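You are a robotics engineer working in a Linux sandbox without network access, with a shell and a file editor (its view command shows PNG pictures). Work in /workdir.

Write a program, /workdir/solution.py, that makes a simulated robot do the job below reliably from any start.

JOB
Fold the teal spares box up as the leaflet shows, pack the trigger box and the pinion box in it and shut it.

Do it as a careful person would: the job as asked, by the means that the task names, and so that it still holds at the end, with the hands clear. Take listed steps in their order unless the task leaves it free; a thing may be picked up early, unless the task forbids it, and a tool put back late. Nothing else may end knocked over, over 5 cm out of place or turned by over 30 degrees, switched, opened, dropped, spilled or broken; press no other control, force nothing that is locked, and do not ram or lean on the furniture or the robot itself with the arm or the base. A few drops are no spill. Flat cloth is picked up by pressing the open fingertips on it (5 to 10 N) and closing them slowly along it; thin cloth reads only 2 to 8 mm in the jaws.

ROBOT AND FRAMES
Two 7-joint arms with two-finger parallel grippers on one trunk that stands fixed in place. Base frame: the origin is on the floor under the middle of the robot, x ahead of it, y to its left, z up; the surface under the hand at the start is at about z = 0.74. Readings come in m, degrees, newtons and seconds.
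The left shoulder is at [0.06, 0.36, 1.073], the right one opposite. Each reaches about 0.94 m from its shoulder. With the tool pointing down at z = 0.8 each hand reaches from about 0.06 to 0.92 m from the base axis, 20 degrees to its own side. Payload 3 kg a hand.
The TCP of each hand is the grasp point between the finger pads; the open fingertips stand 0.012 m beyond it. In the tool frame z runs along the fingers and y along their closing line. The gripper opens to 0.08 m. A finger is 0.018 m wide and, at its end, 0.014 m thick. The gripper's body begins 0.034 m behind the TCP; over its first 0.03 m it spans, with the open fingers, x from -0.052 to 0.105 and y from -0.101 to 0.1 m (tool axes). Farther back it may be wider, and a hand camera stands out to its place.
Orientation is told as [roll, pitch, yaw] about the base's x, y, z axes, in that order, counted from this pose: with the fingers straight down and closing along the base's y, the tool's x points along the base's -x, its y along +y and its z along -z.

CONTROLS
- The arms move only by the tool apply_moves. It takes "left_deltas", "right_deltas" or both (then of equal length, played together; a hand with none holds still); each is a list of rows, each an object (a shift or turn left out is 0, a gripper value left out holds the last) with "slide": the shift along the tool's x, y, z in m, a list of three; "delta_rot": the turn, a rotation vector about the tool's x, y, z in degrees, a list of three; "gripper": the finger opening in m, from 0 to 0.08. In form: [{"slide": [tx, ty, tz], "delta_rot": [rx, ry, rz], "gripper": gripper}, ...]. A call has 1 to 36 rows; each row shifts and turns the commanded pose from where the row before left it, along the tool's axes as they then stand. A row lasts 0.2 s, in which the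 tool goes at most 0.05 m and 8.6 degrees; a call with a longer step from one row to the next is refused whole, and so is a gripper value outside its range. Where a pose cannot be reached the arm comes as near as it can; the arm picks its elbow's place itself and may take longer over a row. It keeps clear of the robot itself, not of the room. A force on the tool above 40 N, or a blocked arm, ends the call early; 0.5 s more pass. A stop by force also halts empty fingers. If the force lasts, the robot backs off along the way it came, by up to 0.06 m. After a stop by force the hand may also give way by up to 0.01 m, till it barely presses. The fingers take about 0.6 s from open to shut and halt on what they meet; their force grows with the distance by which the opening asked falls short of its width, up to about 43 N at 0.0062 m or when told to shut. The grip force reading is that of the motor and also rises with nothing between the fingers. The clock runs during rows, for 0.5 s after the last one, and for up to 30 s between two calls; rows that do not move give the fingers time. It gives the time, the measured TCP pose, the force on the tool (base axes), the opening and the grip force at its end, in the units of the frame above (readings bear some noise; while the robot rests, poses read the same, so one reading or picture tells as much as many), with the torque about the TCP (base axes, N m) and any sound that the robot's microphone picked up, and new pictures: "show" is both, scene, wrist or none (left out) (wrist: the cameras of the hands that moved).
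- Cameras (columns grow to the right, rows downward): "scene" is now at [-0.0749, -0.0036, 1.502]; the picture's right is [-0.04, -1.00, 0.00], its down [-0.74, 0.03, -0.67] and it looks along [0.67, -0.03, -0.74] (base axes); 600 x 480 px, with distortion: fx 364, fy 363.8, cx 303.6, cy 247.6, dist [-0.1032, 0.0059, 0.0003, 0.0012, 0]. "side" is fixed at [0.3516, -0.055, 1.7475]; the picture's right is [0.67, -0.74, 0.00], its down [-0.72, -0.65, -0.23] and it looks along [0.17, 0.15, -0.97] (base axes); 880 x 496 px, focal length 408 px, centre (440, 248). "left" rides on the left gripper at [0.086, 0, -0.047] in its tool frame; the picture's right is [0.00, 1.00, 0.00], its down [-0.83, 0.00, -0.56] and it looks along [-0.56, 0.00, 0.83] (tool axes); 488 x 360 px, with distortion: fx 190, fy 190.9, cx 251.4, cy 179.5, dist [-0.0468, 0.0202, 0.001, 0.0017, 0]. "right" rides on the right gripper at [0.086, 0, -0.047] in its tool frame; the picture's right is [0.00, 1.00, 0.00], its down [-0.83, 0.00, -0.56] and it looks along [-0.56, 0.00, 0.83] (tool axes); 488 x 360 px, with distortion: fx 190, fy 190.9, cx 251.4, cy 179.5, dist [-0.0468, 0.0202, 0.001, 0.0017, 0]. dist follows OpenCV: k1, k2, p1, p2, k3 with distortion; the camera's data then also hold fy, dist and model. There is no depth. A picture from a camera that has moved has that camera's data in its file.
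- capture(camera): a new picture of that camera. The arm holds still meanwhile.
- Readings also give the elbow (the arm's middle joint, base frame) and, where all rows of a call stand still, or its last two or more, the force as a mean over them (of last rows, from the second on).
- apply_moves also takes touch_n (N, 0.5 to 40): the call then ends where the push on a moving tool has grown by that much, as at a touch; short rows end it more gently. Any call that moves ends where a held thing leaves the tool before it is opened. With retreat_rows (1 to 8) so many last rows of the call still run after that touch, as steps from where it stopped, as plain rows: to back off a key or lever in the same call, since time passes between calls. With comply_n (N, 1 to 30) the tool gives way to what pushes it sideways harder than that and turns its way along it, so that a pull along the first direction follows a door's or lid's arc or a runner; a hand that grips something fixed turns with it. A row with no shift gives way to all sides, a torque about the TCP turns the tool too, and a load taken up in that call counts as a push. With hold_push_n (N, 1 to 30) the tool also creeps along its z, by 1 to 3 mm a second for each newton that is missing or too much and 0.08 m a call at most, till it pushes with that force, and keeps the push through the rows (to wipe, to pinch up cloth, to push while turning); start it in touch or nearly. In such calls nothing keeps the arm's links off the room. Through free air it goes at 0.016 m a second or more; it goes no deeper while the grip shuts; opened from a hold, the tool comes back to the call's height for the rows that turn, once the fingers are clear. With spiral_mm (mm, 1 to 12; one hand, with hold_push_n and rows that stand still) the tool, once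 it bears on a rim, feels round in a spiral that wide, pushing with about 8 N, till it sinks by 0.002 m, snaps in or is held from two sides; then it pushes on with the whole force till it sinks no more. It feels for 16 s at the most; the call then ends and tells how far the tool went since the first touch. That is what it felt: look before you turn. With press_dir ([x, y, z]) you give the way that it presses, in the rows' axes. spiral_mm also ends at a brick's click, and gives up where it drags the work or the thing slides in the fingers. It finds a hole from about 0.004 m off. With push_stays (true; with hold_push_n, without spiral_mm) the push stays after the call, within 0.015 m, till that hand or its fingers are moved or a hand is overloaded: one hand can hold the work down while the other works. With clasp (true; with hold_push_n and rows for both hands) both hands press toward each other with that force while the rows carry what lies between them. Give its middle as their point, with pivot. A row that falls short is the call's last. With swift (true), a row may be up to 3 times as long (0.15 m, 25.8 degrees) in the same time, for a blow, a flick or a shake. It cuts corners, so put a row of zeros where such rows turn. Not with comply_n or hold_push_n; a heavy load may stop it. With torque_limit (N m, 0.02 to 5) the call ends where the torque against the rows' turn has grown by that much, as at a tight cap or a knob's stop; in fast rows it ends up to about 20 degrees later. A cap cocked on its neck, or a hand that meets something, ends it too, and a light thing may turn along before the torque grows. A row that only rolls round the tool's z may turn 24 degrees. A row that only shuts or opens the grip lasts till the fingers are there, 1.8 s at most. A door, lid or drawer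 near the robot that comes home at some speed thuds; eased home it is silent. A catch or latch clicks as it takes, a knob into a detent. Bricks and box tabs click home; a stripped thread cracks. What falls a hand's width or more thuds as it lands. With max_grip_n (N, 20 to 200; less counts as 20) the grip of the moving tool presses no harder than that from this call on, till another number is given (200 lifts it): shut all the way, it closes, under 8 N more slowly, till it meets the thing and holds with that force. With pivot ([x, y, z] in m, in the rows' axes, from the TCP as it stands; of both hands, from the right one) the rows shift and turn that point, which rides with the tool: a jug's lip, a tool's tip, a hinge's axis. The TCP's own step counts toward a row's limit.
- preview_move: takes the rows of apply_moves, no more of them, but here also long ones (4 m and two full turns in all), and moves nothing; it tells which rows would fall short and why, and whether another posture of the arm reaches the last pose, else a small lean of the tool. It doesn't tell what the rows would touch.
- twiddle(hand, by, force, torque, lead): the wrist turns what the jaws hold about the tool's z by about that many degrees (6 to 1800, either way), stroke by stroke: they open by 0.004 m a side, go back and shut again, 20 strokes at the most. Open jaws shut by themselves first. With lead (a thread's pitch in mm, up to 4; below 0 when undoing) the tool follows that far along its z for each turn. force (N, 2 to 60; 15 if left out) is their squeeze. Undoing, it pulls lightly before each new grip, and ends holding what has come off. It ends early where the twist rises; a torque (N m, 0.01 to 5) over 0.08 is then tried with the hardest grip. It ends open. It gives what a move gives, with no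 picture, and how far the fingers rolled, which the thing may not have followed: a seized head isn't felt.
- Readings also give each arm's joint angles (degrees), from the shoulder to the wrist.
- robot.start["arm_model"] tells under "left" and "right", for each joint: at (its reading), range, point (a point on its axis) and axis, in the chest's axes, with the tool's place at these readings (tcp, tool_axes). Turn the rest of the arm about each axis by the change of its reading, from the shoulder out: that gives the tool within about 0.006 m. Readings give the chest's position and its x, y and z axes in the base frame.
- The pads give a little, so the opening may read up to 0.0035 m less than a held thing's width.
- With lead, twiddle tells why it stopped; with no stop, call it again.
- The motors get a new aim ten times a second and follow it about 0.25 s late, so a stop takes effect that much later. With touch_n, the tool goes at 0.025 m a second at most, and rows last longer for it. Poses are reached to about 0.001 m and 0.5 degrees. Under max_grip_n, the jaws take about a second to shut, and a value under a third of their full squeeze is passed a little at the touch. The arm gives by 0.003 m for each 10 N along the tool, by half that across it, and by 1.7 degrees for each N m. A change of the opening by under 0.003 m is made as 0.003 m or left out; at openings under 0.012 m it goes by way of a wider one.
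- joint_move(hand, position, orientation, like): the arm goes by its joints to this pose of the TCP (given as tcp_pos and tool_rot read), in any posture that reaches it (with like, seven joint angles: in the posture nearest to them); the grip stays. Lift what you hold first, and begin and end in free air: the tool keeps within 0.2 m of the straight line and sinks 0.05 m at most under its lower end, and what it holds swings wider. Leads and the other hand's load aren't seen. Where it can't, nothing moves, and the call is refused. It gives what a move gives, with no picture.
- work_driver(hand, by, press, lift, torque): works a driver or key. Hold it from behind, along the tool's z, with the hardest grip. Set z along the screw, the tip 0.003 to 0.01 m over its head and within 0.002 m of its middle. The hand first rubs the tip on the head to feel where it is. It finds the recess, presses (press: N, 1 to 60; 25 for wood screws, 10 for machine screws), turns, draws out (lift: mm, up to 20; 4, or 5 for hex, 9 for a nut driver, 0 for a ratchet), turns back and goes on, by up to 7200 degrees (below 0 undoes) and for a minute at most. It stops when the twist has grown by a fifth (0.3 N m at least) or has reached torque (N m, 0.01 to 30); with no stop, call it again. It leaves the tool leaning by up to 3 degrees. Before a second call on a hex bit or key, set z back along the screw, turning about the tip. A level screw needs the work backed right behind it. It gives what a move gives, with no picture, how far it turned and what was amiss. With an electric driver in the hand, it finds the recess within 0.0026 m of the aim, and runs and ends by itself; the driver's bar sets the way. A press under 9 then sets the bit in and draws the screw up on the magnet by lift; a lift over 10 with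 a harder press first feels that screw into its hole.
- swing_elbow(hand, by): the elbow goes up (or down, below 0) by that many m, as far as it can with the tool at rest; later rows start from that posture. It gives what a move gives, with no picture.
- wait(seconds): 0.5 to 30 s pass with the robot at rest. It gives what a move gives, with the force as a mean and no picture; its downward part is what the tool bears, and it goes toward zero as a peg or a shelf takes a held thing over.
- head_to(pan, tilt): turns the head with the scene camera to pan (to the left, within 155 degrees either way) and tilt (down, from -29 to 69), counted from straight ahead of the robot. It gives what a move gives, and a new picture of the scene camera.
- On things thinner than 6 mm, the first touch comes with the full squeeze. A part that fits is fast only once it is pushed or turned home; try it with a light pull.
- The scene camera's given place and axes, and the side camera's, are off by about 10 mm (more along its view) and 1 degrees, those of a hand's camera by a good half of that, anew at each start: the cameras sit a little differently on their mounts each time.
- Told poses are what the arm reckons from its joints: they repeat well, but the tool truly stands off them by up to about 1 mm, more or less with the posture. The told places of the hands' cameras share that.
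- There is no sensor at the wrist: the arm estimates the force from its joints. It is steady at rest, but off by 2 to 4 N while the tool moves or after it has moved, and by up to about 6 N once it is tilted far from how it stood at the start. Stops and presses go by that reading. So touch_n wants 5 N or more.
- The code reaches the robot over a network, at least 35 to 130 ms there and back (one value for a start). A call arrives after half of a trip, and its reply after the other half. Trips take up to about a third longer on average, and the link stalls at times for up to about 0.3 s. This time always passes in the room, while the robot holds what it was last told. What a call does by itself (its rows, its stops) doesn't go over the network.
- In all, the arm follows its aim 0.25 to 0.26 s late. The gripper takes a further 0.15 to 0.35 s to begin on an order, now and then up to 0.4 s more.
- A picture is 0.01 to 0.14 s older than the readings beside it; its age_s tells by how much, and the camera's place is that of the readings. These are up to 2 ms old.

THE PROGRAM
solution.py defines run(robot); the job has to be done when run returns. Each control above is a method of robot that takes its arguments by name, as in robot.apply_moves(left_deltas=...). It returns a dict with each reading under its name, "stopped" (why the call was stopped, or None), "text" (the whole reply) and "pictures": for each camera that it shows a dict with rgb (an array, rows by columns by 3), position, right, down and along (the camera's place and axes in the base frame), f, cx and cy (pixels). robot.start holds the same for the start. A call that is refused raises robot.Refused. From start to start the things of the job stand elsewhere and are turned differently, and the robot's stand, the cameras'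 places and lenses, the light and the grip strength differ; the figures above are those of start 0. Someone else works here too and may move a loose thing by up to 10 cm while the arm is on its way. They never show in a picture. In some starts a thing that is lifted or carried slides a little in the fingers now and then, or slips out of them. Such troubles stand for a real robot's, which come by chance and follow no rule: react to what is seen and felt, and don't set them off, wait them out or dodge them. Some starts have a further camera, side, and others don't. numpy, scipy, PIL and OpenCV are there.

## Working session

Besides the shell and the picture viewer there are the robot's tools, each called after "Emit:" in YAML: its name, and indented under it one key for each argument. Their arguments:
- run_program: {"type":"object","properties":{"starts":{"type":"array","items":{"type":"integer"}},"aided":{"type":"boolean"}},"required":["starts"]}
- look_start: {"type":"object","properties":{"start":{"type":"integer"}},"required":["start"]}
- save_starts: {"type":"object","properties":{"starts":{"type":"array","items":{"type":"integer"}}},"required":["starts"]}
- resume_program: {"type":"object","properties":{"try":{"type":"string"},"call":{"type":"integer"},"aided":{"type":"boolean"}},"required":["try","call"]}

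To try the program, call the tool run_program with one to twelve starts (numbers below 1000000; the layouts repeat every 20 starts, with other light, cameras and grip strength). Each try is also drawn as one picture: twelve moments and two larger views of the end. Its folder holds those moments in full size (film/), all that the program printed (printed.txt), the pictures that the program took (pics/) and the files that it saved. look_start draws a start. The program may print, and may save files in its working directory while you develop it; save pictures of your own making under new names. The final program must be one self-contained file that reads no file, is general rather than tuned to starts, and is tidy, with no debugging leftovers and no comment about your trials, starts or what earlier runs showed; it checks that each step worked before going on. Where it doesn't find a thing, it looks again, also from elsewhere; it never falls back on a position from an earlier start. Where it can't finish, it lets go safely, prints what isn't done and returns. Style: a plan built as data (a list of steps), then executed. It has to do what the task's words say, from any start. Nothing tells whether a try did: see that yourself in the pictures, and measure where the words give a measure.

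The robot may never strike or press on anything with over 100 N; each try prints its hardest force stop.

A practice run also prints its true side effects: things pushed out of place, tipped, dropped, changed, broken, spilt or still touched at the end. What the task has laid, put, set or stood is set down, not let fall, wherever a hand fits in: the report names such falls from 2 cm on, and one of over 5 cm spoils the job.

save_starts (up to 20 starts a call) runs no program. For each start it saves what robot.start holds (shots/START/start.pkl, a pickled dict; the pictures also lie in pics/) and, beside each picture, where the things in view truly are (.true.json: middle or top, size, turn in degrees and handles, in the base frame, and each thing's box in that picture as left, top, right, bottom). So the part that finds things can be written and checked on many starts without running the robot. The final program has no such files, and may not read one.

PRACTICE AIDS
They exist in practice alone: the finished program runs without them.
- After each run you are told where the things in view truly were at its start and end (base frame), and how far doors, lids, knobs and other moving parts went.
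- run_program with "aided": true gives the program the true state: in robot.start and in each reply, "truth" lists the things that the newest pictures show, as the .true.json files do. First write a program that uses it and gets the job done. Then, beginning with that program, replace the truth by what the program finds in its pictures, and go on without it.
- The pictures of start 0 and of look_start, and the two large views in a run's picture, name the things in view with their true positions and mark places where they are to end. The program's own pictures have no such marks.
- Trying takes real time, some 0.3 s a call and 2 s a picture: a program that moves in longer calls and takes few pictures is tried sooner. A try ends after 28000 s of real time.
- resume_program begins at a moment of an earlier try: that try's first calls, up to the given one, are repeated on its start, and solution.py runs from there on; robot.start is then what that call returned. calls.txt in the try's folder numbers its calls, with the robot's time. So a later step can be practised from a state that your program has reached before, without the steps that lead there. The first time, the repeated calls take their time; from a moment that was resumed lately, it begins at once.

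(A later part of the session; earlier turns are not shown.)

```bash
cd /workdir && cat src/e_job.py
```

```text
# ---------------------------------------------------------------- the work

def corner_at(at, lean, side=Y):
    """Pose of a hand that leans to one side and has the other corner of its fingertips at a point."""
    return Pose(vec(*at) + HALF_FINGER * (side * cos(lean) - Z * sin(lean)), tool(side, lean))


def under_lid(wall, lid, length, lean):
    """The lid's end rests on the fingers' side, a little above their tips."""
    pose = corner_at(on_chain((wall, lid), length), lean)
    return pose._replace(at=pose.at + 19 * pose.rot[:, 2])


def behind_lid(wall, lid, reach, lean):
    return corner_at(on_chain((wall, lid), reach), lean)


def behind_wall(wall, reach, lean):
    return corner_at(on_chain((wall,), reach), lean)


def finger_on_lid(wall, lid, reach, lean=55):
    """The open jaws stand along y, and the front finger's outer corner is on the lid."""
    return Pose(on_chain((wall, lid), reach) + (40 + THICK_FINGER) * vec(0, cos(lean), -sin(lean)), tool(-X, lean, Y))


def astride(wall, lid):
    """The front finger is on the lid while the rear one backs the back wall."""
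    back = on_chain((wall,), 35)
    reach = min(np.arange(40, 120, 0.1),
                key=lambda r: abs(np.linalg.norm(on_chain((wall, lid), r) - back) - 80 - THICK_FINGER))
    _, dy, dz = on_chain((wall, lid), reach) - back
    return finger_on_lid(wall, lid, reach, np.degrees(np.arctan2(dz, -dy)))


def on_flap(lid, flap, reach, proud=0):
    return corner_at(on_chain((87, lid, flap), reach, proud), 35, -Y)


class Job:
    def __init__(self, robot):
        self.robot, self.arms, self.eyes = robot, Arms(robot), Eyes(robot)
        self.angles = self.eyes.angles
        self.work_place = None

    # ---- looking

    def stand_aside(self):
        """Takes both hands out of the head's view of the bench."""
        arms = self.arms
        frame, arms.frame = arms.frame, vec(0, 0, 0)
        arms.play({LEFT: [Pose((450, 430, 280), gap=80)], RIGHT: [Pose((420, -430, 280), gap=80)]})
        arms.frame = frame

    def survey(self):
        self.stand_aside()
        for pan, tilt in ((5, 54), (25, 50), (-20, 50)):
            self.robot.head_to(pan=pan, tilt=tilt)
            if self.eyes.search_box():
                self.arms.frame = self.eyes.box
                return
        raise Trouble('the spares box is not to be seen')

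    def feel_bench(self):
        arms = self.arms
        arms.travel(RIGHT, (0, -35, 200), tool(-Y))
        arms.go(RIGHT, Pose((0, -35, 30)))
        arms.bench += arms.touch(RIGHT, (0, -35, -20), step=1.5)[2] - CARD
        self.eyes.bench = arms.bench
        arms.rise(RIGHT, 200)

    def calibrate(self):
        """Views the flat blank from several sides, which tells how the cameras sit on their mounts."""
        views = []
        for hand, stations in ((RIGHT, ((0, -50, -Y), (0, -200, -Y), (60, -20, -X), (60, -150, -X))),
                               (LEFT, ((0, 250, Y), (0, 100, Y), (60, 220, -X), (60, 50, -X)))):
            for x, y, camera in stations:
                self.arms.travel(hand, (x, y, 190), tool(camera))
                views.append(self.eyes.view(hand))
            self.stand_aside()
        if not self.eyes.calibrate(views + [self.eyes.view('scene')]):
            self.survey()
            raise Trouble('the views of the blank do not agree')
        self.arms.frame = self.eyes.box

    def inspect(self, left, right, creases):
        """Looks at the box from both sides and from the head; stations are (y, z)."""
        for _ in range(2):
            self.arms.frame = self.eyes.box
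            self.arms.travel(RIGHT, (0, *right), tool(-Y))
            self.arms.travel(LEFT, (0, *left), tool(Y))
            if self.eyes.follow_box(creases):
                self.arms.frame = self.eyes.box
                return
            self.survey()
        raise Trouble('the box does not look as it should')

    # ---- making room

    def make_room(self):
        """Sets aside what lies in the way and draws the box to where both hands can get round it."""
        for name in ITEMS:
            self.stand_aside()
            if self.work_place is None:
                self.work_place = self.eyes.choose_work_place()
            item = self.eyes.find_item(name)
            if item and in_the_way(item, self.work_place):
                self.carry(name, self.eyes.choose_parking(name, item, self.work_place), lift=12)
        self.arms.frame = self.eyes.box
        x, y, yaw = relative(self.work_place, self.eyes.box)
        if np.hypot(x, y) > 8 or abs(yaw) > 2:
            self.drag(vec(x, y, np.clip(yaw, -45, 45)))

    def room_made(self):
        x, y, yaw = relative(self.work_place, self.eyes.box)
        items = [self.eyes.find_item(name) for name in ITEMS]
        return (np.hypot(x, y) < 15 and abs(yaw) < 3
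                and not any(item and in_the_way(item, self.work_place) for item in items))

    def drag(self, to):
        arms, grip = self.arms, vec(0, -35, CARD)
        arms.travel(RIGHT, grip + Z * 170, tool(-Y))
        arms.go(RIGHT, Pose(grip + Z * 10, gap=80))
        grip = arms.touch(RIGHT, grip - Z * 8)
        arms.push(RIGHT, 10)
        arms.go(RIGHT, Pose(placed(grip, to), turn(Z, to[2]) @ tool(-Y)), step=10, hold_push_n=10)
        arms.rise(RIGHT, 170)
        self.eyes.box = vec(*placed((to[0], to[1], 0), arms.frame)[:2], arms.frame[2] + to[2])

    # ---- folding

    def prise(self, hand, hinge, out, length, rot, gap, preload=8, angle=32):
        """Presses on a flat panel's cut edge and lifts it by friction, so that it stays off the bench."""
        arms = self.arms

        def at(reach, z):
            return hinge + out * reach + Z * z

        arms.go(hand, Pose(at(length + 14, 60), rot, gap), Pose(at(length + 14, 6)))
        floor = arms.touch(hand, at(length + 14, -5), force=5, step=1)[2]
        edge = arms.touch(hand, at(length + 14, floor + 1), at(length, floor + 1))
        arms.shift_frame(out * ((edge - hinge) @ out - HALF_FINGER - length))
        stroke = [at(HALF_FINGER - preload + length * cos(a), floor + 0.3 + length * sin(a))
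                  for a in (0, *np.linspace(0, angle, 7))]
        arms.go(hand, Pose(at(length + HALF_FINGER + 1, floor + 0.3)), *map(Pose, stroke))
        arms.go(hand, Pose(at(length + HALF_FINGER + 5, length * sin(angle))))
        return floor

    def crease(self, hand, name, along, rot, gap, angle, lean=28):
        """Bends a panel of the flat blank up and over to an angle, holds it there and lets it spring back."""
        arms, out, length = self.arms, PANELS[name].out, PANELS[name].length
        hinge = PANELS[name].hinge + along

        def finger(reach, z, tilt=0):
            leaning = turn(np.cross(Z, out), tilt)
            return Pose(hinge + out * reach + Z * z + leaning @ out * HALF_FINGER, leaning @ rot, gap)

        start = min(self.angles[name], 65)
        if start < 20:
            self.prise(hand, hinge, out, length, rot, gap, angle=np.degrees(np.arcsin(24 / length)) * 0.45 + 17.6)
            start = np.degrees(np.arcsin(7.3 / length))
        else:
            arms.go(hand, finger(length + 5, 70))
        low = max(length * sin(start) - 7, 1.2)
        overlap = length * sin(start) - low
        path = [finger(length + 5, low + 0.3)]
        for a in np.linspace(start, 70, 9):
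            tilt = max(0, a - 25) * 0.36
            path.append(finger(length * cos(a) + 1.5 * sin(a) - 3 - overlap * sin(tilt),
                               0.3 + length * sin(a) - overlap * cos(tilt), tilt))
        for a in np.linspace(85, angle, 7):
            reach = length - HALF_FINGER
            path.append(finger(reach * cos(a) + 1.5 * sin(a), 1.5 + reach * sin(a) - 1.5 * cos(a),
                               min(lean, 16 + (a - 70) * 0.3)))
        self.angles[name] = 0.57 * angle
        arms.go(hand, *path, step=15)
        arms.wait(8)
        arms.go(hand, *path[-2:-7:-1], finger(length * 0.8, length - 5, 14), finger(length + 10, length + 40, 10),
                step=25)

    def fold_far(self, name, y, gap, angle):
        """The left hand folds a panel on the far side toward the robot; the right one holds."""
        arms, rot = self.arms, tool(-X, 20)
        hold = vec(-35, y * 0.94, 6 if y == 0 else 8)
        arms.travel(LEFT, (60, 200 + y * 0.46, 200), tool(-X))
        arms.travel(RIGHT, (-60, -150 + y * 0.46, 200), rot)
        arms.play({LEFT: [Pose((155, y, 150), gap=gap)], RIGHT: [Pose((-60, hold[1], 150), gap=80)]})
        arms.go(RIGHT, Pose((-35, hold[1], 60)))
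        arms.hold(RIGHT, hold, 30, vec(-0.2, 0, -1))
        self.crease(LEFT, name, Y * y, tool(-X), gap, angle)
        arms.rise(RIGHT)
        arms.play({LEFT: [Pose((60, 200 + y * 0.6, 200), tool(-X), 80)], RIGHT: [Pose((-100, -100 + y * 0.6, 170))]})

    def fold_near(self, name, y, gap, angle, hold, hold_gap, swing):
        """The right hand folds a panel on the near side away from the robot; the left one holds."""
        arms, hold = self.arms, vec(*hold)
        arms.travel(LEFT, (60, 200 + y * 0.5, 200), tool(X, -3), swing)
        arms.travel(RIGHT, (-150, -60 + y * 0.6, 150), tool(-X))
        arms.go(LEFT, Pose((hold[0], hold[1], 110), tool(X, -2), hold_gap), Pose((hold[0], hold[1], 60)))
        arms.hold(LEFT, hold, 30, vec(-0.1, 0, -1))
        arms.go(RIGHT, Pose((-170, y - 40, 110), gap=gap))
        self.crease(RIGHT, name, Y * y, tool(-X), gap, angle)
        arms.rise(LEFT)
        arms.play({LEFT: [Pose((0, 220 + y * 0.8, 200), gap=80)], RIGHT: [Pose((-60, -200 + y, 200), gap=80)]})

    def fold_flap(self, angle):
        arms = self.arms
        arms.travel(LEFT, (0, 380, 200), tool(Y))
        arms.travel(RIGHT, (0, 0, 200), tool(-Y, 15))
        arms.go(RIGHT, Pose((0, 172, 100), tool(-Y, 12), 80))
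        arms.hold(RIGHT, vec(0, 172, 5), 30, vec(0, -0.1, -1))
        self.crease(LEFT, 'flap', Y * 0, tool(Y), 80, angle, lean=22)
        arms.rise(RIGHT)
        arms.play({LEFT: [Pose((0, 380, 200))], RIGHT: [Pose((0, 0, 200))]})

    def fold_ears(self, end, reach, hold):
        """Swings the two ears at the front or back end inward with the outside of a finger."""
        arms, sign = self.arms, 1 if end == 'back' else -1
        hand, holder = (LEFT, RIGHT) if end == 'back' else (RIGHT, LEFT)
        arms.play({holder: [Pose((0, hold, 100), gap=80)], hand: [Pose((0, 150 * sign, 100), gap=50)]})
        arms.hold(holder, vec(0, hold, CARD), 20)
        for name, side in ((f'far {end} ear', 1), (f'near {end} ear', -1)):
            def finger(a, clear=0, z=None):
                along, face = vec(-side * sin(a), sign * cos(a), 0), vec(side * cos(a), sign * sin(a), 0)
                offset = abs(face[0]) * THICK_FINGER / 2 + abs(face[1]) * HALF_FINGER + CARD / 2 + clear
                # The finger rises on its way, which keeps the ear's lower corner off the card under it.
                height = 7 + 11 * sin(max(a, 0)) if z is None else z
                return Pose(vec(side * 60.5, sign * 78, height) + reach * along + offset * face)

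            if self.angles[name] >= EAR_FOLDED[0]:
                continue
            self.angles[name] = 84
            arms.go(hand, finger(-28, 8, 70), finger(-28, 8, 60), finger(-28, 8), *map(finger, np.linspace(-28, 20, 5)))
            arms.go(hand, *map(finger, np.linspace(32, 90, 6)))
            arms.go(hand, *map(finger, np.linspace(100, 132, 4)))
            arms.wait(7)
            arms.go(hand, *[finger(a, 0, z) for a, z in ((119, 14), (106, 12), (93, 10), (80, 8))],
                    finger(76, 10, 7), STILL, finger(76, 10, 62))
        arms.rise(holder)
        arms.go(hand, Pose((0, 170 * sign, 150), gap=80))

    def raise_front_wall(self):
        arms = self.arms
        arms.play({LEFT: [Pose((0, 35, 100), gap=80)], RIGHT: [Pose((0, -192, 120), gap=80)]})
        arms.hold(LEFT, vec(0, 35, CARD), 28)
        floor = 0
        if self.angles['front wall'] < 20:
            floor = self.prise(RIGHT, vec(0, -126.6, 0), -Y, 51, tool(-Y), 80, preload=7, angle=40)

        def finger(reach, z, lean=22, overlap=0):
            pose = corner_at((0, -81.5 - reach, z + floor), lean, -Y)
            return pose._replace(at=pose.at + overlap * pose.rot[:, 2])

        self.angles.update({'front wall': 51, 'wall top': 3, 'inner wall': 12})
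        arms.go(RIGHT, finger(102, 1.2, 0), step=15)
        for sweep in ((8, 12, 16, 20, 25), (30, 35, 40), (47, 54, 60)):
            arms.go(RIGHT, *[finger(91 * cos(a), 91 * sin(a), min(22, a - 8), 11) for a in sweep], step=15)
        arms.go(RIGHT, finger(26, 59), finger(14, 56), step=15)
        arms.go(RIGHT, finger(3, 55), finger(-1, 55), step=15)
        arms.wait(5)
        arms.go(RIGHT, finger(30, 50), finger(70, 50), finger(90, 130))
        arms.rise(LEFT)

    def roll_inner_wall(self):
        """One finger backs the front wall while the other rolls the inner wall over it, down to its slots."""
        arms = self.arms

        def jaws(slope, reach, gap=None, lean=25, wall=90):
            top = np.clip(slope - 24, slope * 0.45, 97)
            hinge = vec(0, -81.5 - 44.9 * cos(wall) + 6.6 * sin(top), 46.4 + 6.6 * cos(top))
            face, closing = vec(0, -cos(slope), sin(slope)), vec(0, cos(lean), sin(lean))
            contact = (hinge + reach * vec(0, sin(slope), cos(slope))
                       + (CARD / 2 + max(0, -THICK_FINGER * closing @ face)) * face)
            gap = gap or (contact[1] + 84.5) / cos(lean)
            return Pose(contact - closing * gap / 2, tool(-X, lean, -Y), gap)

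        arms.go(LEFT, Pose((0, 60, 100), gap=80))
        arms.hold(LEFT, vec(0, 60, CARD), 28)
        arms.go(RIGHT, Pose((0, -190, 130), tool(-X, 25, -Y), 40), Pose((0, -178, 60)))
        arms.go(RIGHT, Pose((0, -134, 70)), jaws(22, 26, 40, wall=82), step=20)
        arms.go(RIGHT, jaws(35, 25, 40), jaws(45, 25, 40), step=8)
        arms.go(RIGHT, jaws(60, 26, 44), jaws(75, 31, 48), step=8)
        arms.go(RIGHT, jaws(88, 37), step=8)
        arms.take_as_aim(LEFT)
        arms.go(LEFT, Pose((0, 60, 20)), Pose((0, 64, 58), tool(Y, 8)), Pose((0, 108, 62), tool(Y)))
        for slope, lean in ((105, 16), (120, 8), (135, 2), (150, 0)):
            arms.go(RIGHT, jaws(slope, 38, lean=lean), step=5)
        arms.hold(LEFT, vec(0, 108, CARD), 30)
        at, gap = arms.pose(RIGHT).at, arms.gap(RIGHT)
        for shift, opening in ((3, gap - 6), (7, 0)):
            while arms.go(RIGHT, Pose(at - Y * shift, gap=opening), STILL, STILL, STILL) == 'slip':
                pass
        for force in (15, 24):
            arms.push(RIGHT, force, -Y, rows=8)
        self.angles.update({'front wall': 89, 'wall top': 80, 'inner wall': 100})
        arms.rise(LEFT, 60)
        arms.go(RIGHT, Pose(gap=40), STILL)
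        arms.rise(RIGHT, 150)
        arms.go(LEFT, Pose((0, 180, 150)))

    def seat_tabs(self):
        arms = self.arms
        arms.go(RIGHT, Pose((0, -78, 100), gap=80), Pose((0, -78, 62)))
        arms.touch(RIGHT, (0, -78, 40))
        for force in (10, 20, 30):
            arms.push(RIGHT, force, rows=8)
        self.angles.update({'wall top': 90, 'inner wall': 90})
        arms.rise(RIGHT, 150)

    def tabs_seated(self):
        return self.arms.clicks > 0

    def hold_base(self, force):
        self.arms.go(RIGHT, Pose((0, -35, 90), tool(-Y), 80))
        self.arms.hold(RIGHT, vec(0, -35, CARD), force)

    def hold_front_wall(self, lean):
        self.arms.go(RIGHT, Pose((0, -80, 110), tool(-Y, lean), 80))
        self.arms.hold(RIGHT, vec(0, -80, 52), 20)

    def leave_back_wall(self, reach):
        arms = self.arms
        arms.go(LEFT, behind_wall(70, reach, 28), behind_wall(50, reach, 28), Pose((0, 300, 45)),
                Pose((0, 330, 200), tool(Y)), Pose((0, 330, 270)))
        arms.rise(RIGHT, 55)
        arms.go(RIGHT, Pose((0, -90, 110)))

    def raise_back_wall(self):
        """Curls the lid up to get at the back wall, then lifts that by its upper crease."""
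        arms, length = self.arms, 189
        arms.go(LEFT, Pose((0, 340, 150), gap=80))
        self.hold_base(30)
        self.prise(LEFT, vec(0, 127, 0), Y, length, tool(Y), 80, preload=5, angle=42)
        arms.go(LEFT, Pose((0, 341, 90), tool(Y, 25)), Pose((0, 341, 7)), Pose((0, 314, 7)))
        self.angles.update({'back wall': 45, 'lid': 43})
        arms.go(LEFT, under_lid(3, 14, length, 25), under_lid(6, 22, length, 32), under_lid(9, 28, length, 45),
                behind_lid(10, 32, 168, 55), behind_lid(12, 45, 160, 55), behind_lid(12, 60, 150, 55),
                behind_lid(10, 75, 135, 52), step=20)
        arms.go(LEFT, behind_lid(8, 80, 85, 48), behind_lid(8, 82, 40, 36), corner_at((0, 134, 20), 28),
                corner_at((0, 134, 8), 22), step=15)
        arms.touch(LEFT, corner_at((0, 120, 7.5), 22).at)
        for sweep in (((8, 22), (8, 22), (16, 22), (26, 23)), ((36, 25), (48, 27), (60, 28)),
                      ((72, 28), (84, 28), (92, 28))):
            arms.go(LEFT, *[behind_wall(a, 40, lean) for a, lean in sweep], step=10)
        arms.wait(2)
        self.leave_back_wall(40)

    def lay_lid_back(self):
        """Lays the lid on the bench, where its wings and flap can be creased against a hold."""
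        arms = self.arms
        self.hold_front_wall(30)
        arms.go(LEFT, Pose((0, 60, 270), gap=80), Pose((0, 60, 190)))
        self.angles.update({'back wall': 2, 'lid': 7})
        arms.go(LEFT, *[Pose((0, 105 + 150 * cos(a), 36 + 150 * sin(a))) for a in range(90, 0, -15)], step=30)
        arms.go(LEFT, Pose((0, 240, 45)), Pose((0, 180, 45)))
        arms.go(LEFT, Pose((0, 180, 14)), step=10)
        arms.hold(LEFT, vec(0, 180, CARD), 15)
        arms.wait(8)
        arms.rise(LEFT)
        arms.rise(RIGHT)

    def stand_lid_up(self):
        arms, length = self.arms, 153
        arms.go(LEFT, Pose((0, 340, 150), gap=80))
        self.hold_base(25)
        arms.go(LEFT, Pose((0, 325, 90), tool(Y, 25)), Pose((0, 320, 7)), Pose((0, 278, 7)))
        self.angles.update({'back wall': 45, 'lid': 23})
        arms.go(LEFT, under_lid(6, 12, length, 25), under_lid(12, 17, length, 32), under_lid(18, 20, length, 45),
                behind_lid(24, 24, 132, 55), step=20)
        arms.go(LEFT, behind_lid(30, 32, 124, 55), behind_lid(35, 40, 114, 55), behind_lid(40, 45, 99, 52),
                behind_lid(45, 42, 60, 45), step=20)
        arms.go(LEFT, corner_at((0, 132, 60), 34), corner_at((0, 132, 20), 26), behind_wall(40, 35, 26), step=15)
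        arms.go(LEFT, *[behind_wall(a, 35, 28) for a in (60, 75, 92)], step=10)
        arms.wait(6)
        self.leave_back_wall(35)

    def shut(self):
        """Brings the lid down and tucks its flap in; the flap's spring against the inner wall keeps it shut."""
        arms = self.arms
        wall, lid, flap = (self.angles[name] for name in ('back wall', 'lid', 'flap'))
        arms.travel(LEFT, (0, 330, 200), tool(-X, 30, Y))
        self.hold_front_wall(40)
        self.angles.update({'back wall': 88, 'lid': 92, 'flap': 87})
        arms.go(LEFT, Pose((0, 260, 120), tool(-X, 55, Y), 80), finger_on_lid(wall - 3, lid + 3, 135),
                finger_on_lid(wall + 3, max(lid + 3, 36), 125), step=20)
        for pose in (finger_on_lid(58, max(lid, 42), 100), finger_on_lid(70, 48, 88), astride(80, 52), astride(87, 52)):
            arms.go(LEFT, pose, step=15)
        arms.take_as_aim(RIGHT)
        arms.go(RIGHT, Pose((0, -85, 56)), corner_at((0, -125, 80), 35, -Y))
        arms.go(RIGHT, corner_at((0, -125, 80), 35, -Y))
        arms.go(LEFT, astride(87, 62), astride(87, 73), step=15)
        arms.go(RIGHT, on_flap(73, flap, 22, 12), on_flap(73, flap, 22), step=10)
        arms.go(RIGHT, *[on_flap(73, a, 22) for a in np.linspace(flap, 108, 5)[1:]], step=5)
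        for lid, flap, reach in ((77, 104, 21), (82, 100, 18)):
            arms.play({LEFT: [astride(87, lid)], RIGHT: [on_flap(lid, flap, reach)]}, step=3)
        arms.go(RIGHT, corner_at((0, -85, 64), 35, -Y), corner_at((0, -150, 90), 35, -Y), step=15)
        arms.go(LEFT, astride(88, 87), astride(88, 90), step=5)
        at = arms.pose(LEFT).at
        arms.go(LEFT, Pose(at + vec(0, 3, 10)), Pose(at + vec(0, 6, 100)), Pose((0, 200, 170)))

    def press_lid(self):
        """Fingertips that lie on both the lid and the front wall bring the lid level and no deeper."""
        arms = self.arms
        arms.go(RIGHT, Pose((0, -70, 100), gap=80), Pose((0, -70, 70)))
        arms.touch(RIGHT, (0, -70, 40))
        arms.push(RIGHT, 14, rows=15)
        arms.rise(RIGHT, 150)

    # ---- carrying the part boxes

    def approach(self, name):
        """Hovers over an item, ready to take it across its width; the arms' frame is then the item's."""
        arms, eyes = self.arms, self.eyes
        item = eyes.find_item(name)
        if item is None:
            self.stand_aside()
            item = eyes.find_item(name)
        for _ in range(4):
            if item is None:
                break
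            arms.frame = vec(item.spot[0], item.spot[1], 45 + wrap(item.spot[2] - 45, 180))
            arms.travel(RIGHT, (0, 0, 150), tool(-X))
            arms.go(RIGHT, Pose((0, 0, 100), gap=item.size[1] + 22))
            near = eyes.find_item(name, RIGHT)
            if near and np.hypot(*relative(near.spot, item.spot)[:2]) < 25:
                arms.frame = vec(near.spot[0], near.spot[1], arms.frame[2] + wrap(near.spot[2] - arms.frame[2], 180))
                return near
            arms.rise(RIGHT, 170)
            if near is None:
                self.stand_aside()
            item = near or eyes.find_item(name)
        raise Trouble(f'the {name} is not to be seen')

    def carry(self, name, spot, lift, floor=0):
        arms = self.arms
        item = self.approach(name)
        width, grip = item.size[1], 7
        arms.go(RIGHT, Pose((0, 0, 55), tool(-X), width + 22))
        if arms.go(RIGHT, Pose((0, 0, grip)), touch_n=7, step=4):
            raise Trouble(f'the fingers met something on their way down to the {name}')
        arms.go(RIGHT, Pose(gap=0), STILL)
        if abs(arms.gap(RIGHT) + 1.5 - width) > 5:
            raise Trouble(f'the {name} is not in the jaws')
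        slipped = arms.go(RIGHT, Pose((0, 0, grip + lift)), step=15)
        arms.frame = spot
        slipped = slipped or arms.go(RIGHT, Pose((0, 0, grip + lift), tool(-X)), step=20)
        slipped = slipped or arms.go(RIGHT, Pose((0, 0, grip + min(lift, floor + 15))), step=10)
        if slipped or arms.gap(RIGHT) < width - 7:
            raise Trouble(f'the {name} slipped out of the jaws')
        arms.touch(RIGHT, (0, 0, floor + 1.5), force=5, step=1.5)
        arms.go(RIGHT, Pose(gap=width + 8), STILL)
        arms.rise(RIGHT, 150)

    def pack(self, name, at):
        box = self.eyes.box
        self.carry(name, vec(*placed((*at, 0), box)[:2], box[2] + 90), WALL_HEIGHT + 17, CARD)

    def packed(self, name, _):
        item = self.eyes.find_item(name, RIGHT)
        if item is None:
            return False
        x, y, _ = np.abs(placed(cuboid(item.size), relative(item.spot, self.eyes.box))).max(axis=0)
        return x < 80 and y < 66 and item.size[2] < 42

    def let_go(self):
        """Sets down what the right hand may hold, opens both hands and takes them up and apart."""
        arms = self.arms
        for hand in HANDS:
            arms.take_as_aim(hand)
        for hand in HANDS:
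            try:
                arms.go(hand, Pose(gap=min(arms.gap(hand) + 10, 80)), STILL)
                arms.rise(hand, 170)
            except Trouble as trouble:
                print(f'The {hand} hand could not rise freely: {trouble}')
        self.stand_aside()
```

```bash
cd /workdir && cat src/f_plan.py dev/shim.py dev/mk.py
```

```text
# ---------------------------------------------------------------- the plan

# A step is done when its creases stand within their ranges and its check, given the same arguments, holds.
Step = namedtuple('Step', 'name act args view creases check', defaults=((), None, {}, None))

# Where the left and the right hand look from after a step, as (y, z).
AT_TRAY = (200, 170), (-130, 170)
AT_LID = (330, 170), (0, 170)
LID_UP = (330, 270), (-130, 170)

WALL_FOLDED = (83, 100)
EAR_FOLDED = (72, 100)

PLAN = [
    Step('find the blank', Job.survey),
    Step('feel the height of the bench', Job.feel_bench),
    Step('calibrate the cameras', Job.calibrate),
    Step('make room', Job.make_room, (), AT_TRAY, check=Job.room_made),
    Step('fold the far side', Job.fold_far, ('far side', 0, 80, 158), AT_TRAY, {'far side': WALL_FOLDED}),
    Step('fold the near side', Job.fold_near, ('near side', -15, 80, 158, (35, 25, 4), 80, 62), AT_TRAY,
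         {'near side': WALL_FOLDED}),
    Step('fold the front ears', Job.fold_ears, ('front', 40, 62), AT_TRAY,
         {'far front ear': EAR_FOLDED, 'near front ear': EAR_FOLDED}),
    Step('fold the back ears', Job.fold_ears, ('back', 36, -55), AT_TRAY,
         {'far back ear': EAR_FOLDED, 'near back ear': EAR_FOLDED}),
    Step('raise the front wall', Job.raise_front_wall, (), AT_TRAY, {'front wall': (35, 90)}),
    Step('roll the inner wall over', Job.roll_inner_wall, (), AT_TRAY, {'front wall': (80, 100)}),
    Step('seat its tabs', Job.seat_tabs, (), AT_TRAY, check=Job.tabs_seated),
    Step('raise the back wall', Job.raise_back_wall, (), LID_UP, {'back wall': (30, 90), 'lid': (20, 70)}),
    Step('lay the lid back', Job.lay_lid_back, (), AT_LID, {'back wall': (-5, 8), 'lid': (-5, 14)}),
    Step('fold the far wing', Job.fold_far, ('far wing', 218, 40, 162), AT_LID, {'far wing': WALL_FOLDED}),
    Step('fold the near wing', Job.fold_near, ('near wing', 192, 20, 162, (40, 230, 6), 60, 70), AT_LID,
         {'near wing': WALL_FOLDED}),
    Step('fold the flap', Job.fold_flap, (116,), AT_LID, {'flap': (50, 78)}),
    Step('stand the lid up', Job.stand_lid_up, (), LID_UP, {'back wall': (30, 70), 'lid': (10, 60)}),
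    Step('pack the trigger box', Job.pack, ('trigger box', (33, 20)), LID_UP, check=Job.packed),
    Step('pack the pinion box', Job.pack, ('pinion box', (-33, -30)), LID_UP, check=Job.packed),
    Step('shut the lid', Job.shut, (), LID_UP, {'back wall': (80, 95), 'lid': (80, 100)}),
    Step('press the lid level', Job.press_lid, (), LID_UP, {'back wall': (83, 95), 'lid': (85, 97)}),
]


def carry_out(job, step, attempts=3):
    for _ in range(attempts):
        failure = None
        try:
            step.act(job, *step.args)
        except (Trouble, job.robot.Refused) as trouble:
            failure = trouble
            print(f'{step.name}: {trouble}')
            job.let_go()
        if step.view:
            job.inspect(*step.view, list(step.creases))
            folded = all(low <= job.angles[name] <= high for name, (low, high) in step.creases.items())
            if folded and (step.check is None or step.check(job, *step.args)):
                return
        elif failure is None:
            return
    raise Trouble(failure or 'the result does not look right')


def run(robot):
    job = Job(robot)
    for index, step in enumerate(PLAN):
        try:
            carry_out(job, step)
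        except (Trouble, robot.Refused) as trouble:
            print(f'Could not {step.name}: {trouble}')
            print('Not done:', ', '.join(left.name for left in PLAN[index:]))
            job.let_go()
            return
    job.stand_aside()
    print('The spares box is folded, packed and shut.')


# ================= dev shim
import json as _json, sys as _sys, traceback as _tb
_L=open('log.txt','w'); _S=open('sum.txt','w'); _D=open('data.jsonl','w')
def _log(*a): print(*a,file=_L,flush=True)
def _sum(*a): print(*a,file=_S,flush=True); _log('##',*a)
_fm=lambda v,k=0: '('+' '.join(f'{x:.{k}f}' for x in v)+')'
_SH={'far side':'FS','near side':'NS','far front ear':'FFE','near front ear':'NFE','far back ear':'FBE','near back ear':'NBE','front wall':'FW','wall top':'WT','inner wall':'IW','back wall':'BW','lid':'LID','far wing':'FWG','near wing':'NWG','flap':'FL'}
_TN={n:'teal spares box '+n.replace('far','right').replace('near','left').replace('wing','lid wing').replace('flap','lid flap') for n in _SH}
class _R:
    def __init__(s,r): s.r=r; s.start=r.start; s.Refused=r.Refused; s.n=RESUME['n'] if RESUME else 0; s.k=0; s.th={}; s.up(r.start)
    def up(s,rep): s.seen={t['name']:t for t in rep.get('truth',[])}; s.th.update(s.seen)
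    def __getattr__(s,name):
        def f(**kw):
            s.n+=1; rep=getattr(s.r,name)(**kw); s.up(rep); s.k+=len(rep.get('pictures') or {}); return rep
        return f
    def box(s):
        b=s.th.get('teal spares box')
        if not b: return None
        A=[(0,0)]; Q=[np.array(b['centre'][:2])*1000]
        for k,v in {'near side':(-91.5,0),'far side':(91.5,0),'front wall':(0,-81.5),'back wall':(0,81.5)}.items():
            if _TN[k] in s.seen: A.append(v); Q.append(np.array(s.seen[_TN[k]]['pivot'][:2])*1000)
        A=np.array(A,float); Q=np.array(Q); y=wrap(b['yaw'],180)
        if len(A)>=4:
            a=A-A.mean(0); q=Q-Q.mean(0); y=np.clip(np.degrees(np.arctan2((a[:,0]*q[:,1]-a[:,1]*q[:,0]).sum(),(a*q).sum())),y-.5,y+.5)
        return vec(*(Q.mean(0)-turn(Z,y)[:2,:2]@A.mean(0)),y)
    def angs(s): return {n:s.th[t]['now'] for n,t in _TN.items() if t in s.th}
    def txt(s,frame):
        b=s.box()
        if b is None: return ''
        return f"b{_fm(relative(b,frame))} t{s.th['teal spares box'].get('tilt')} "+' '.join(f'{_SH[n]}{a:.0f}' for n,a in s.angs().items() if abs(a)>.5)
def _caller():
    f=_sys._getframe(2); o=[]
    while f:
        if f.f_code.co_qualname.startswith('Job.'): o.append(f'{f.f_code.co_name}:{f.f_lineno}')
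        f=f.f_back
    return o[0] if o else ''
def _wrap(cls,name):
    def deco(g):
        old=getattr(cls,name); setattr(cls,name,lambda s,*a,**k: g(old,s,*a,**k))
    return deco
def _rep(s,hs,tag):
    st=s.state; ex=[l for l in st['text'].split('\n') if not l.startswith(('time','left_','right_','chest','head pan','left joints','right joints','truth','stops so far'))]
    _log(f'[{s.robot.n}] {tag}',*[f'{h[0]}{_fm(s.pose(h).at)} F{_fm(s.force(h))} g{s.gap(h):.0f}' for h in HANDS if h in hs or np.linalg.norm(s.force(h))>9],'CLICK'*st['text'].count('click'),s.robot.txt(s.frame),('TOUCH' if 'changed by as much' in st['stopped'] else 'STOP '+st['stopped'][:150]) if st['stopped'] else ' | '.join(ex)[:200])
@_wrap(Arms,'play')
def _(old,s,paths,*a,**k):
    tag=_caller()
    try: return old(s,paths,*a,**k)
    finally: _rep(s,list(paths),tag)
@_wrap(Arms,'travel')
def _(old,s,h,*a,**k):
    tag=_caller()
    try: return old(s,h,*a,**k)
    finally: _rep(s,[h],'T '+tag)
def _rec(s,kind,k0,**kw): print(_json.dumps(dict(kind=kind,k0=k0,k1=s.robot.k,bench=s.bench,mounts=s.mounts,tbox=s.robot.box(),tang=s.robot.angs(),**kw),default=lambda a:a.tolist()),file=_D,flush=True)
def _err(s): 
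    b=s.robot.box(); return _fm(relative(s.box,b),1) if b is not None else _fm(s.box,1)
@_wrap(Eyes,'calibrate')
def _(old,s,views):
    b0=s.box.copy(); ok=old(s,views); _rec(s,'cal',s.robot.k-len(views),box=b0)
    _sum('cal',ok,'err',_err(s),f'bench {s.bench:.1f}',_fm([s.agreement([v]) for v in views],2)); return ok
@_wrap(Eyes,'follow_box')
def _(old,s,creases=()):
    k0,b0,a0=s.robot.k,s.box.copy(),dict(s.angles); ag=[]
    oa=s.agreement; s.agreement=lambda v: ag.append(oa(v)) or ag[-1]
    ok=old(s,creases); del s.agreement; _rec(s,'follow',k0,box=b0,angles=a0,creases=creases); T=s.robot.angs()
    _sum('  look',ok,f'{ag[-1]:.2f}','err',_err(s),*[f"{_SH[n]}{s.angles[n]:.0f}"+(f"/{T[n]:.0f}" if n in T else '') for n in _SH if n in creases or abs(s.angles[n]-T.get(n,s.angles[n]))>4])
    if TRUTH and T:
        s.angles.update(T); s.box=s.robot.box(); return True
    return ok
@_wrap(Eyes,'find_item')
def _(old,s,name,camera='scene',**k):
    k0=s.robot.k; it=old(s,name,camera,**k); t=s.robot.th.get(name); _rec(s,'item',k0,name=name,camera=camera,true=t,box=s.box,angles=s.angles)
    ts=vec(t['centre'][0]*1000,t['centre'][1]*1000,t['yaw']) if t else vec(0,0,0)
    bad=it is None or (t and np.hypot(*(it.spot-ts)[:2])>4)
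    (_sum if bad else _log)('  item',name,camera,None if it is None else (_fm([*(it.spot-ts)[:2],wrap(it.spot[2]-ts[2],180)],1),it.size),_fm(ts))
    return it
_run,_carry=run,carry_out
def carry_out(job,step,**k):
    e=job.eyes; i=[p.name for p in PLAN].index(step.name)
    if RESUME and i<RESUME['i']: return
    if RESUME and i==RESUME['i']:
        e.bench=job.arms.bench=RESUME['bench']; e.mounts.update({c:np.array(m) for c,m in RESUME['mounts'].items()}); e.angles.update(RESUME['angles'])
        e.box=job.arms.frame=np.array(RESUME['box']); job.work_place=RESUME['wp'] and np.array(RESUME['wp'])
    if STOP and step.name.startswith(STOP): raise SystemExit
    print(_json.dumps(dict(kind='step',i=i,n=job.robot.n,bench=e.bench,mounts=e.mounts,angles=e.angles,box=e.box,wp=job.work_place),default=lambda a:a.tolist()),file=_D,flush=True)
    _sum(f'{i} @{job.robot.n} {step.name}'); return _carry(job,step,**k)
_print=print
def print(*a,**k):
    if 'file' not in k: _sum('!!',*a)
    _print(*a,**k)
def run(robot):
    try: _run(_R(robot))
    except SystemExit: pass
    except Exception: _sum(_tb.format_exc()); raise
#!/usr/bin/env python3
# mk.py [final] [truth] [stop=NAME] [resume=TRY:STEP]
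import sys,glob,json
A=dict((a.split('=')+[1])[:2] for a in sys.argv[1:])
src=''.join(open(f).read() for f in sorted(glob.glob('/workdir/src/[a-z]_*.py')))
if 'final' not in A:
    R=None
    if 'resume' in A:
        t,i=A['resume'].split(':'); t=glob.glob(f'/workdir/runs/{t}*')[0]
        R=[r for r in map(json.loads,open(t+'/data.jsonl')) if r['kind']=='step' and r['i']==int(i)][0]; print('resume',t,'call',R['n'])
    src+=f"\nTRUTH={'truth' in A}; STOP={A.get('stop')!r}; RESUME={R!r}\n"+open('/workdir/dev/shim.py').read()
compile(src,'s','exec'); open('/workdir/solution.py','w').write(src)
```

```bash
cd /workdir && for s in 2 8 17; do echo == $s; cat runs/062_start$s/sum.txt; grep -n "drag" runs/062_start$s/log.txt | cut -c1-260 | head -20; done
```

```text
== 2
0 @0 find the blank
1 @3 feel the height of the bench
2 @7 calibrate the cameras
cal True err (-0.6 -1.2 0.1) bench 740.3 (0.96 0.95 0.97 0.96 0.93 0.96 0.97 0.98 0.94)
3 @26 make room
  look True 0.94 err (-0.5 -1.1 0.3)
  item pinion box scene ('(3.4 -2.4 -2.9)', (50, 40, 32)) (423 -210 8)
  look True 0.94 err (-0.1 -1.7 0.2)
  item pinion box scene ('(3.4 -2.3 -3.0)', (50, 40, 32)) (423 -210 8)
  look True 0.94 err (-0.6 -1.3 -0.1)
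  item pinion box scene ('(3.3 -2.3 -3.7)', (50, 40, 32)) (423 -210 8)
!! Could not make room: the result does not look right
!! Not done: make room, fold the far side, fold the near side, fold the front ears, fold the back ears, raise the front wall, roll the inner wall over, seat its tabs, raise the back wall, lay the lid back, fold the far wing, fold the near wing, fold the flap, stand the lid up, pack the trigger box, pack the pinion box, shut the lid, press the lid level
55:[64] T drag:776 r(0 -35 173) F(3 -1 2) g48  b(1 1 -0) t0  
56:[65] drag:777 r(-0 -35 14) F(2 2 0) g80  b(1 1 -0) t0  
57:[66] drag:778 r(0 -36 3) F(2 2 2) g80  b(1 1 -0) t0  TOUCH
58:[67] drag:779 r(0 -35 3) F(-1 -0 11) g80  b(1 1 -0) t0  
59:[68] drag:780 r(-34 -118 3) F(5 6 12) g80  b(-9 -40 -5) t0  
60:[69] drag:781 r(-36 -120 164) F(3 0 2) g80  b(-9 -40 -6) t0  
61:[70] drag:781 r(-35 -120 170) F(2 0 0) g80  b(-9 -40 -6) t0  
71:[82] T drag:776 r(-0 -35 173) F(2 2 2) g80  b(0 -0 0) t0  
72:[83] drag:777 r(-0 -35 13) F(2 1 0) g80  b(0 -0 0) t0  
73:[84] drag:778 r(0 -35 3) F(3 -0 2) g80  b(0 -0 0) t0  TOUCH
74:[85] drag:779 r(0 -35 3) F(2 0 10) g80  b(0 -0 0) t0  
75:[86] drag:780 r(-17 -81 3) F(2 5 11) g80  b(-5 -21 -2) t0  
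76:[87] drag:781 r(-18 -83 165) F(1 1 -0) g80  b(-5 -21 -3) t0  
77:[88] drag:781 r(-18 -83 170) F(2 0 -1) g80  b(-5 -21 -3) t0  
87:[100] T drag:776 r(0 -35 173) F(1 -0 0) g80  b(0 -0 -0) t0  
88:[101] drag:777 r(-0 -35 14) F(2 2 0) g80  b(0 -0 -0) t0  
89:[102] drag:778 r(-0 -35 3) F(2 1 0) g80  b(0 -0 0) t0  TOUCH
90:[103] drag:779 r(-0 -35 3) F(-2 -1 11) g80  b(1 -0 -0) t0  
91:[104] drag:780 r(-9 -60 3) F(3 5 9) g80  b(-3 -11 -1) t0  
92:[105] drag:781 r(-10 -63 164) F(1 1 -1) g80  b(-3 -11 -1) t0  
== 8
0 @0 find the blank
1 @3 feel the height of the bench
2 @7 calibrate the cameras
cal True err (-0.6 0.0 0.1) bench 740.4 (0.93 0.95 0.93 0.95 0.94 0.96 0.96 0.95 0.93)
3 @26 make room
!! make room: stopped in row 3 (right hand): the force on the tool passed its limit at 40 N (the readings are from after the stop); the commanded pose is now the measured one
  look True 0.92 err (-0.5 0.2 0.6)
  item trigger box scene None (663 -250 13)
  item trigger box scene ('(3.9 -1.1 0.3)', (75, 45, 28)) (663 -250 13)
!! make room: stopped in row 3 (right hand): the force on the tool passed its limit at 40 N (the readings are from after the stop); the commanded pose is now the measured one
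  look True 0.91 err (-0.5 0.2 -0.0)
  item trigger box scene None (663 -250 13)
  item trigger box scene ('(3.9 -1.0 0.3)', (75, 45, 28)) (663 -250 13)
!! make room: stopped in row 2 (right hand): the force on the tool passed its limit at 40 N (the readings are from after the stop); the commanded pose is now the measured one
  look True 0.91 err (-1.0 0.3 0.2)
  item trigger box scene None (663 -250 13)
!! Could not make room: stopped in row 2 (right hand): the force on the tool passed its limit at 40 N (the readings are from after the stop); the commanded pose is now the measured one
!! Not done: make room, fold the far side, fold the near side, fold the front ears, fold the back ears, raise the front wall, roll the inner wall over, seat its tabs, raise the back wall, lay the lid back, fold the far wing, fold the near wing, fold the flap, stand the lid up, pack the trigger box, pack the pinion box, shut the lid, press the lid level
41:[49] T drag:776 r(0 -35 173) F(0 -1 1) g80  b(1 -0 -0) t0  
42:[50] drag:777 r(-1 -35 13) F(-1 0 2) g80  b(1 -0 -0) t0  
43:[51] drag:778 r(-1 -35 3) F(-0 0 3) g80  b(0 0 -0) t0  TOUCH
44:[52] drag:779 r(-0 -34 3) F(-1 1 9) g80  b(1 0 -0) t0  
45:[53] drag:780 r(10 -32 3) F(-2 -0 1) g80  b(2 2 0) t0  STOP stopped in row 3 (right hand): the force on the tool passed its limit at 40 N (the readings are from after the stop); the commanded pose is now the me
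60:[69] T drag:776 r(-0 -35 173) F(-0 -0 -0) g80  b(0 -0 0) t0  
61:[70] drag:777 r(-0 -35 13) F(-1 -1 1) g80  b(0 -0 0) t0  
62:[71] drag:778 r(-0 -36 3) F(0 -2 2) g80  b(0 -0 0) t0  TOUCH
63:[72] drag:779 r(-0 -36 3) F(-1 -4 9) g80  b(0 -0 0) t0  
64:[73] drag:780 r(7 -33 3) F(-1 -0 2) g80  b(2 1 1) t0  STOP stopped in row 3 (right hand): the force on the tool passed its limit at 40 N (the readings are from after the stop); the commanded pose is now the me
79:[89] T drag:776 r(-0 -35 174) F(-1 -2 1) g80  b(0 0 -0) t0  
80:[90] drag:777 r(-1 -35 12) F(-1 -0 2) g80  b(0 0 -0) t0  
81:[91] drag:778 r(-0 -35 3) F(-1 -1 2) g80  b(0 0 -0) t0  TOUCH
82:[92] drag:779 r(-0 -35 3) F(-2 -3 10) g80  b(0 0 -0) t0  
83:[93] drag:780 r(2 -33 3) F(-2 -1 2) g80  b(1 1 0) t0  STOP stopped in row 2 (right hand): the force on the tool passed its limit at 40 N (the readings are from after the stop); the commanded pose is now the me
== 17
0 @0 find the blank
1 @3 feel the height of the bench
2 @7 calibrate the cameras
cal True err (-0.8 -1.1 0.1) bench 740.9 (0.94 0.93 0.96 0.96 0.89 0.95 0.94 0.95 0.92)
3 @26 make room
  look True 0.92 err (-0.6 -1.2 0.1)
  look True 0.89 err (-0.2 -1.7 -0.1)
  look True 0.93 err (0.1 -1.6 -0.0)
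!! Could not make room: the result does not look right
!! Not done: make room, fold the far side, fold the near side, fold the front ears, fold the back ears, raise the front wall, roll the inner wall over, seat its tabs, raise the back wall, lay the lid back, fold the far wing, fold the near wing, fold the flap, stand the lid up, pack the trigger box, pack the pinion box, shut the lid, press the lid level
41:[49] T drag:776 r(-0 -35 173) F(0 1 0) g48  b(1 1 -0) t0  
42:[50] drag:777 r(-0 -34 13) F(1 0 1) g80  b(1 1 -0) t0  
43:[51] drag:778 r(-0 -35 3) F(-1 0 0) g80  b(1 1 -0) t0  TOUCH
44:[52] drag:779 r(-0 -34 3) F(-5 -1 10) g80  b(1 1 -0) t0  
45:[53] drag:780 r(-32 -128 3) F(-0 4 10) g80  b(-9 -48 -5) t0  
46:[54] drag:781 r(-33 -129 165) F(0 -0 -0) g80  b(-9 -49 -5) t0  
47:[55] drag:781 r(-33 -129 169) F(-0 1 1) g80  b(-9 -49 -5) t0  
57:[67] T drag:776 r(-0 -34 173) F(0 -0 1) g80  b(0 0 -0) t0  
58:[68] drag:777 r(0 -34 13) F(-1 -1 2) g80  b(0 0 -0) t0  
59:[69] drag:778 r(0 -34 3) F(-1 -1 1) g80  b(-1 0 -0) t0  TOUCH
60:[70] drag:779 r(-0 -35 3) F(-4 -2 9) g80  b(0 0 -0) t0  
61:[71] drag:780 r(-14 -79 3) F(1 4 11) g80  b(-6 -21 -2) t0  
62:[72] drag:781 r(-15 -82 164) F(-1 -1 1) g80  b(-6 -21 -2) t0  
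63:[73] drag:781 r(-15 -82 170) F(1 1 0) g80  b(-6 -21 -2) t0  
73:[85] T drag:776 r(0 -34 173) F(-1 -0 1) g80  b(0 -0 -0) t0  
74:[86] drag:777 r(-0 -35 13) F(1 1 1) g80  b(0 -0 -0) t0  
75:[87] drag:778 r(-0 -35 3) F(-0 -1 2) g80  b(0 -0 -0) t0  TOUCH
76:[88] drag:779 r(0 -35 3) F(-3 -2 10) g80  b(0 -0 -0) t0  
77:[89] drag:780 r(-8 -59 3) F(2 4 8) g80  b(-2 -7 -1) t0  
78:[90] drag:781 r(-9 -61 166) F(-0 -0 -0) g80  b(-2 -7 -2) t0  
```

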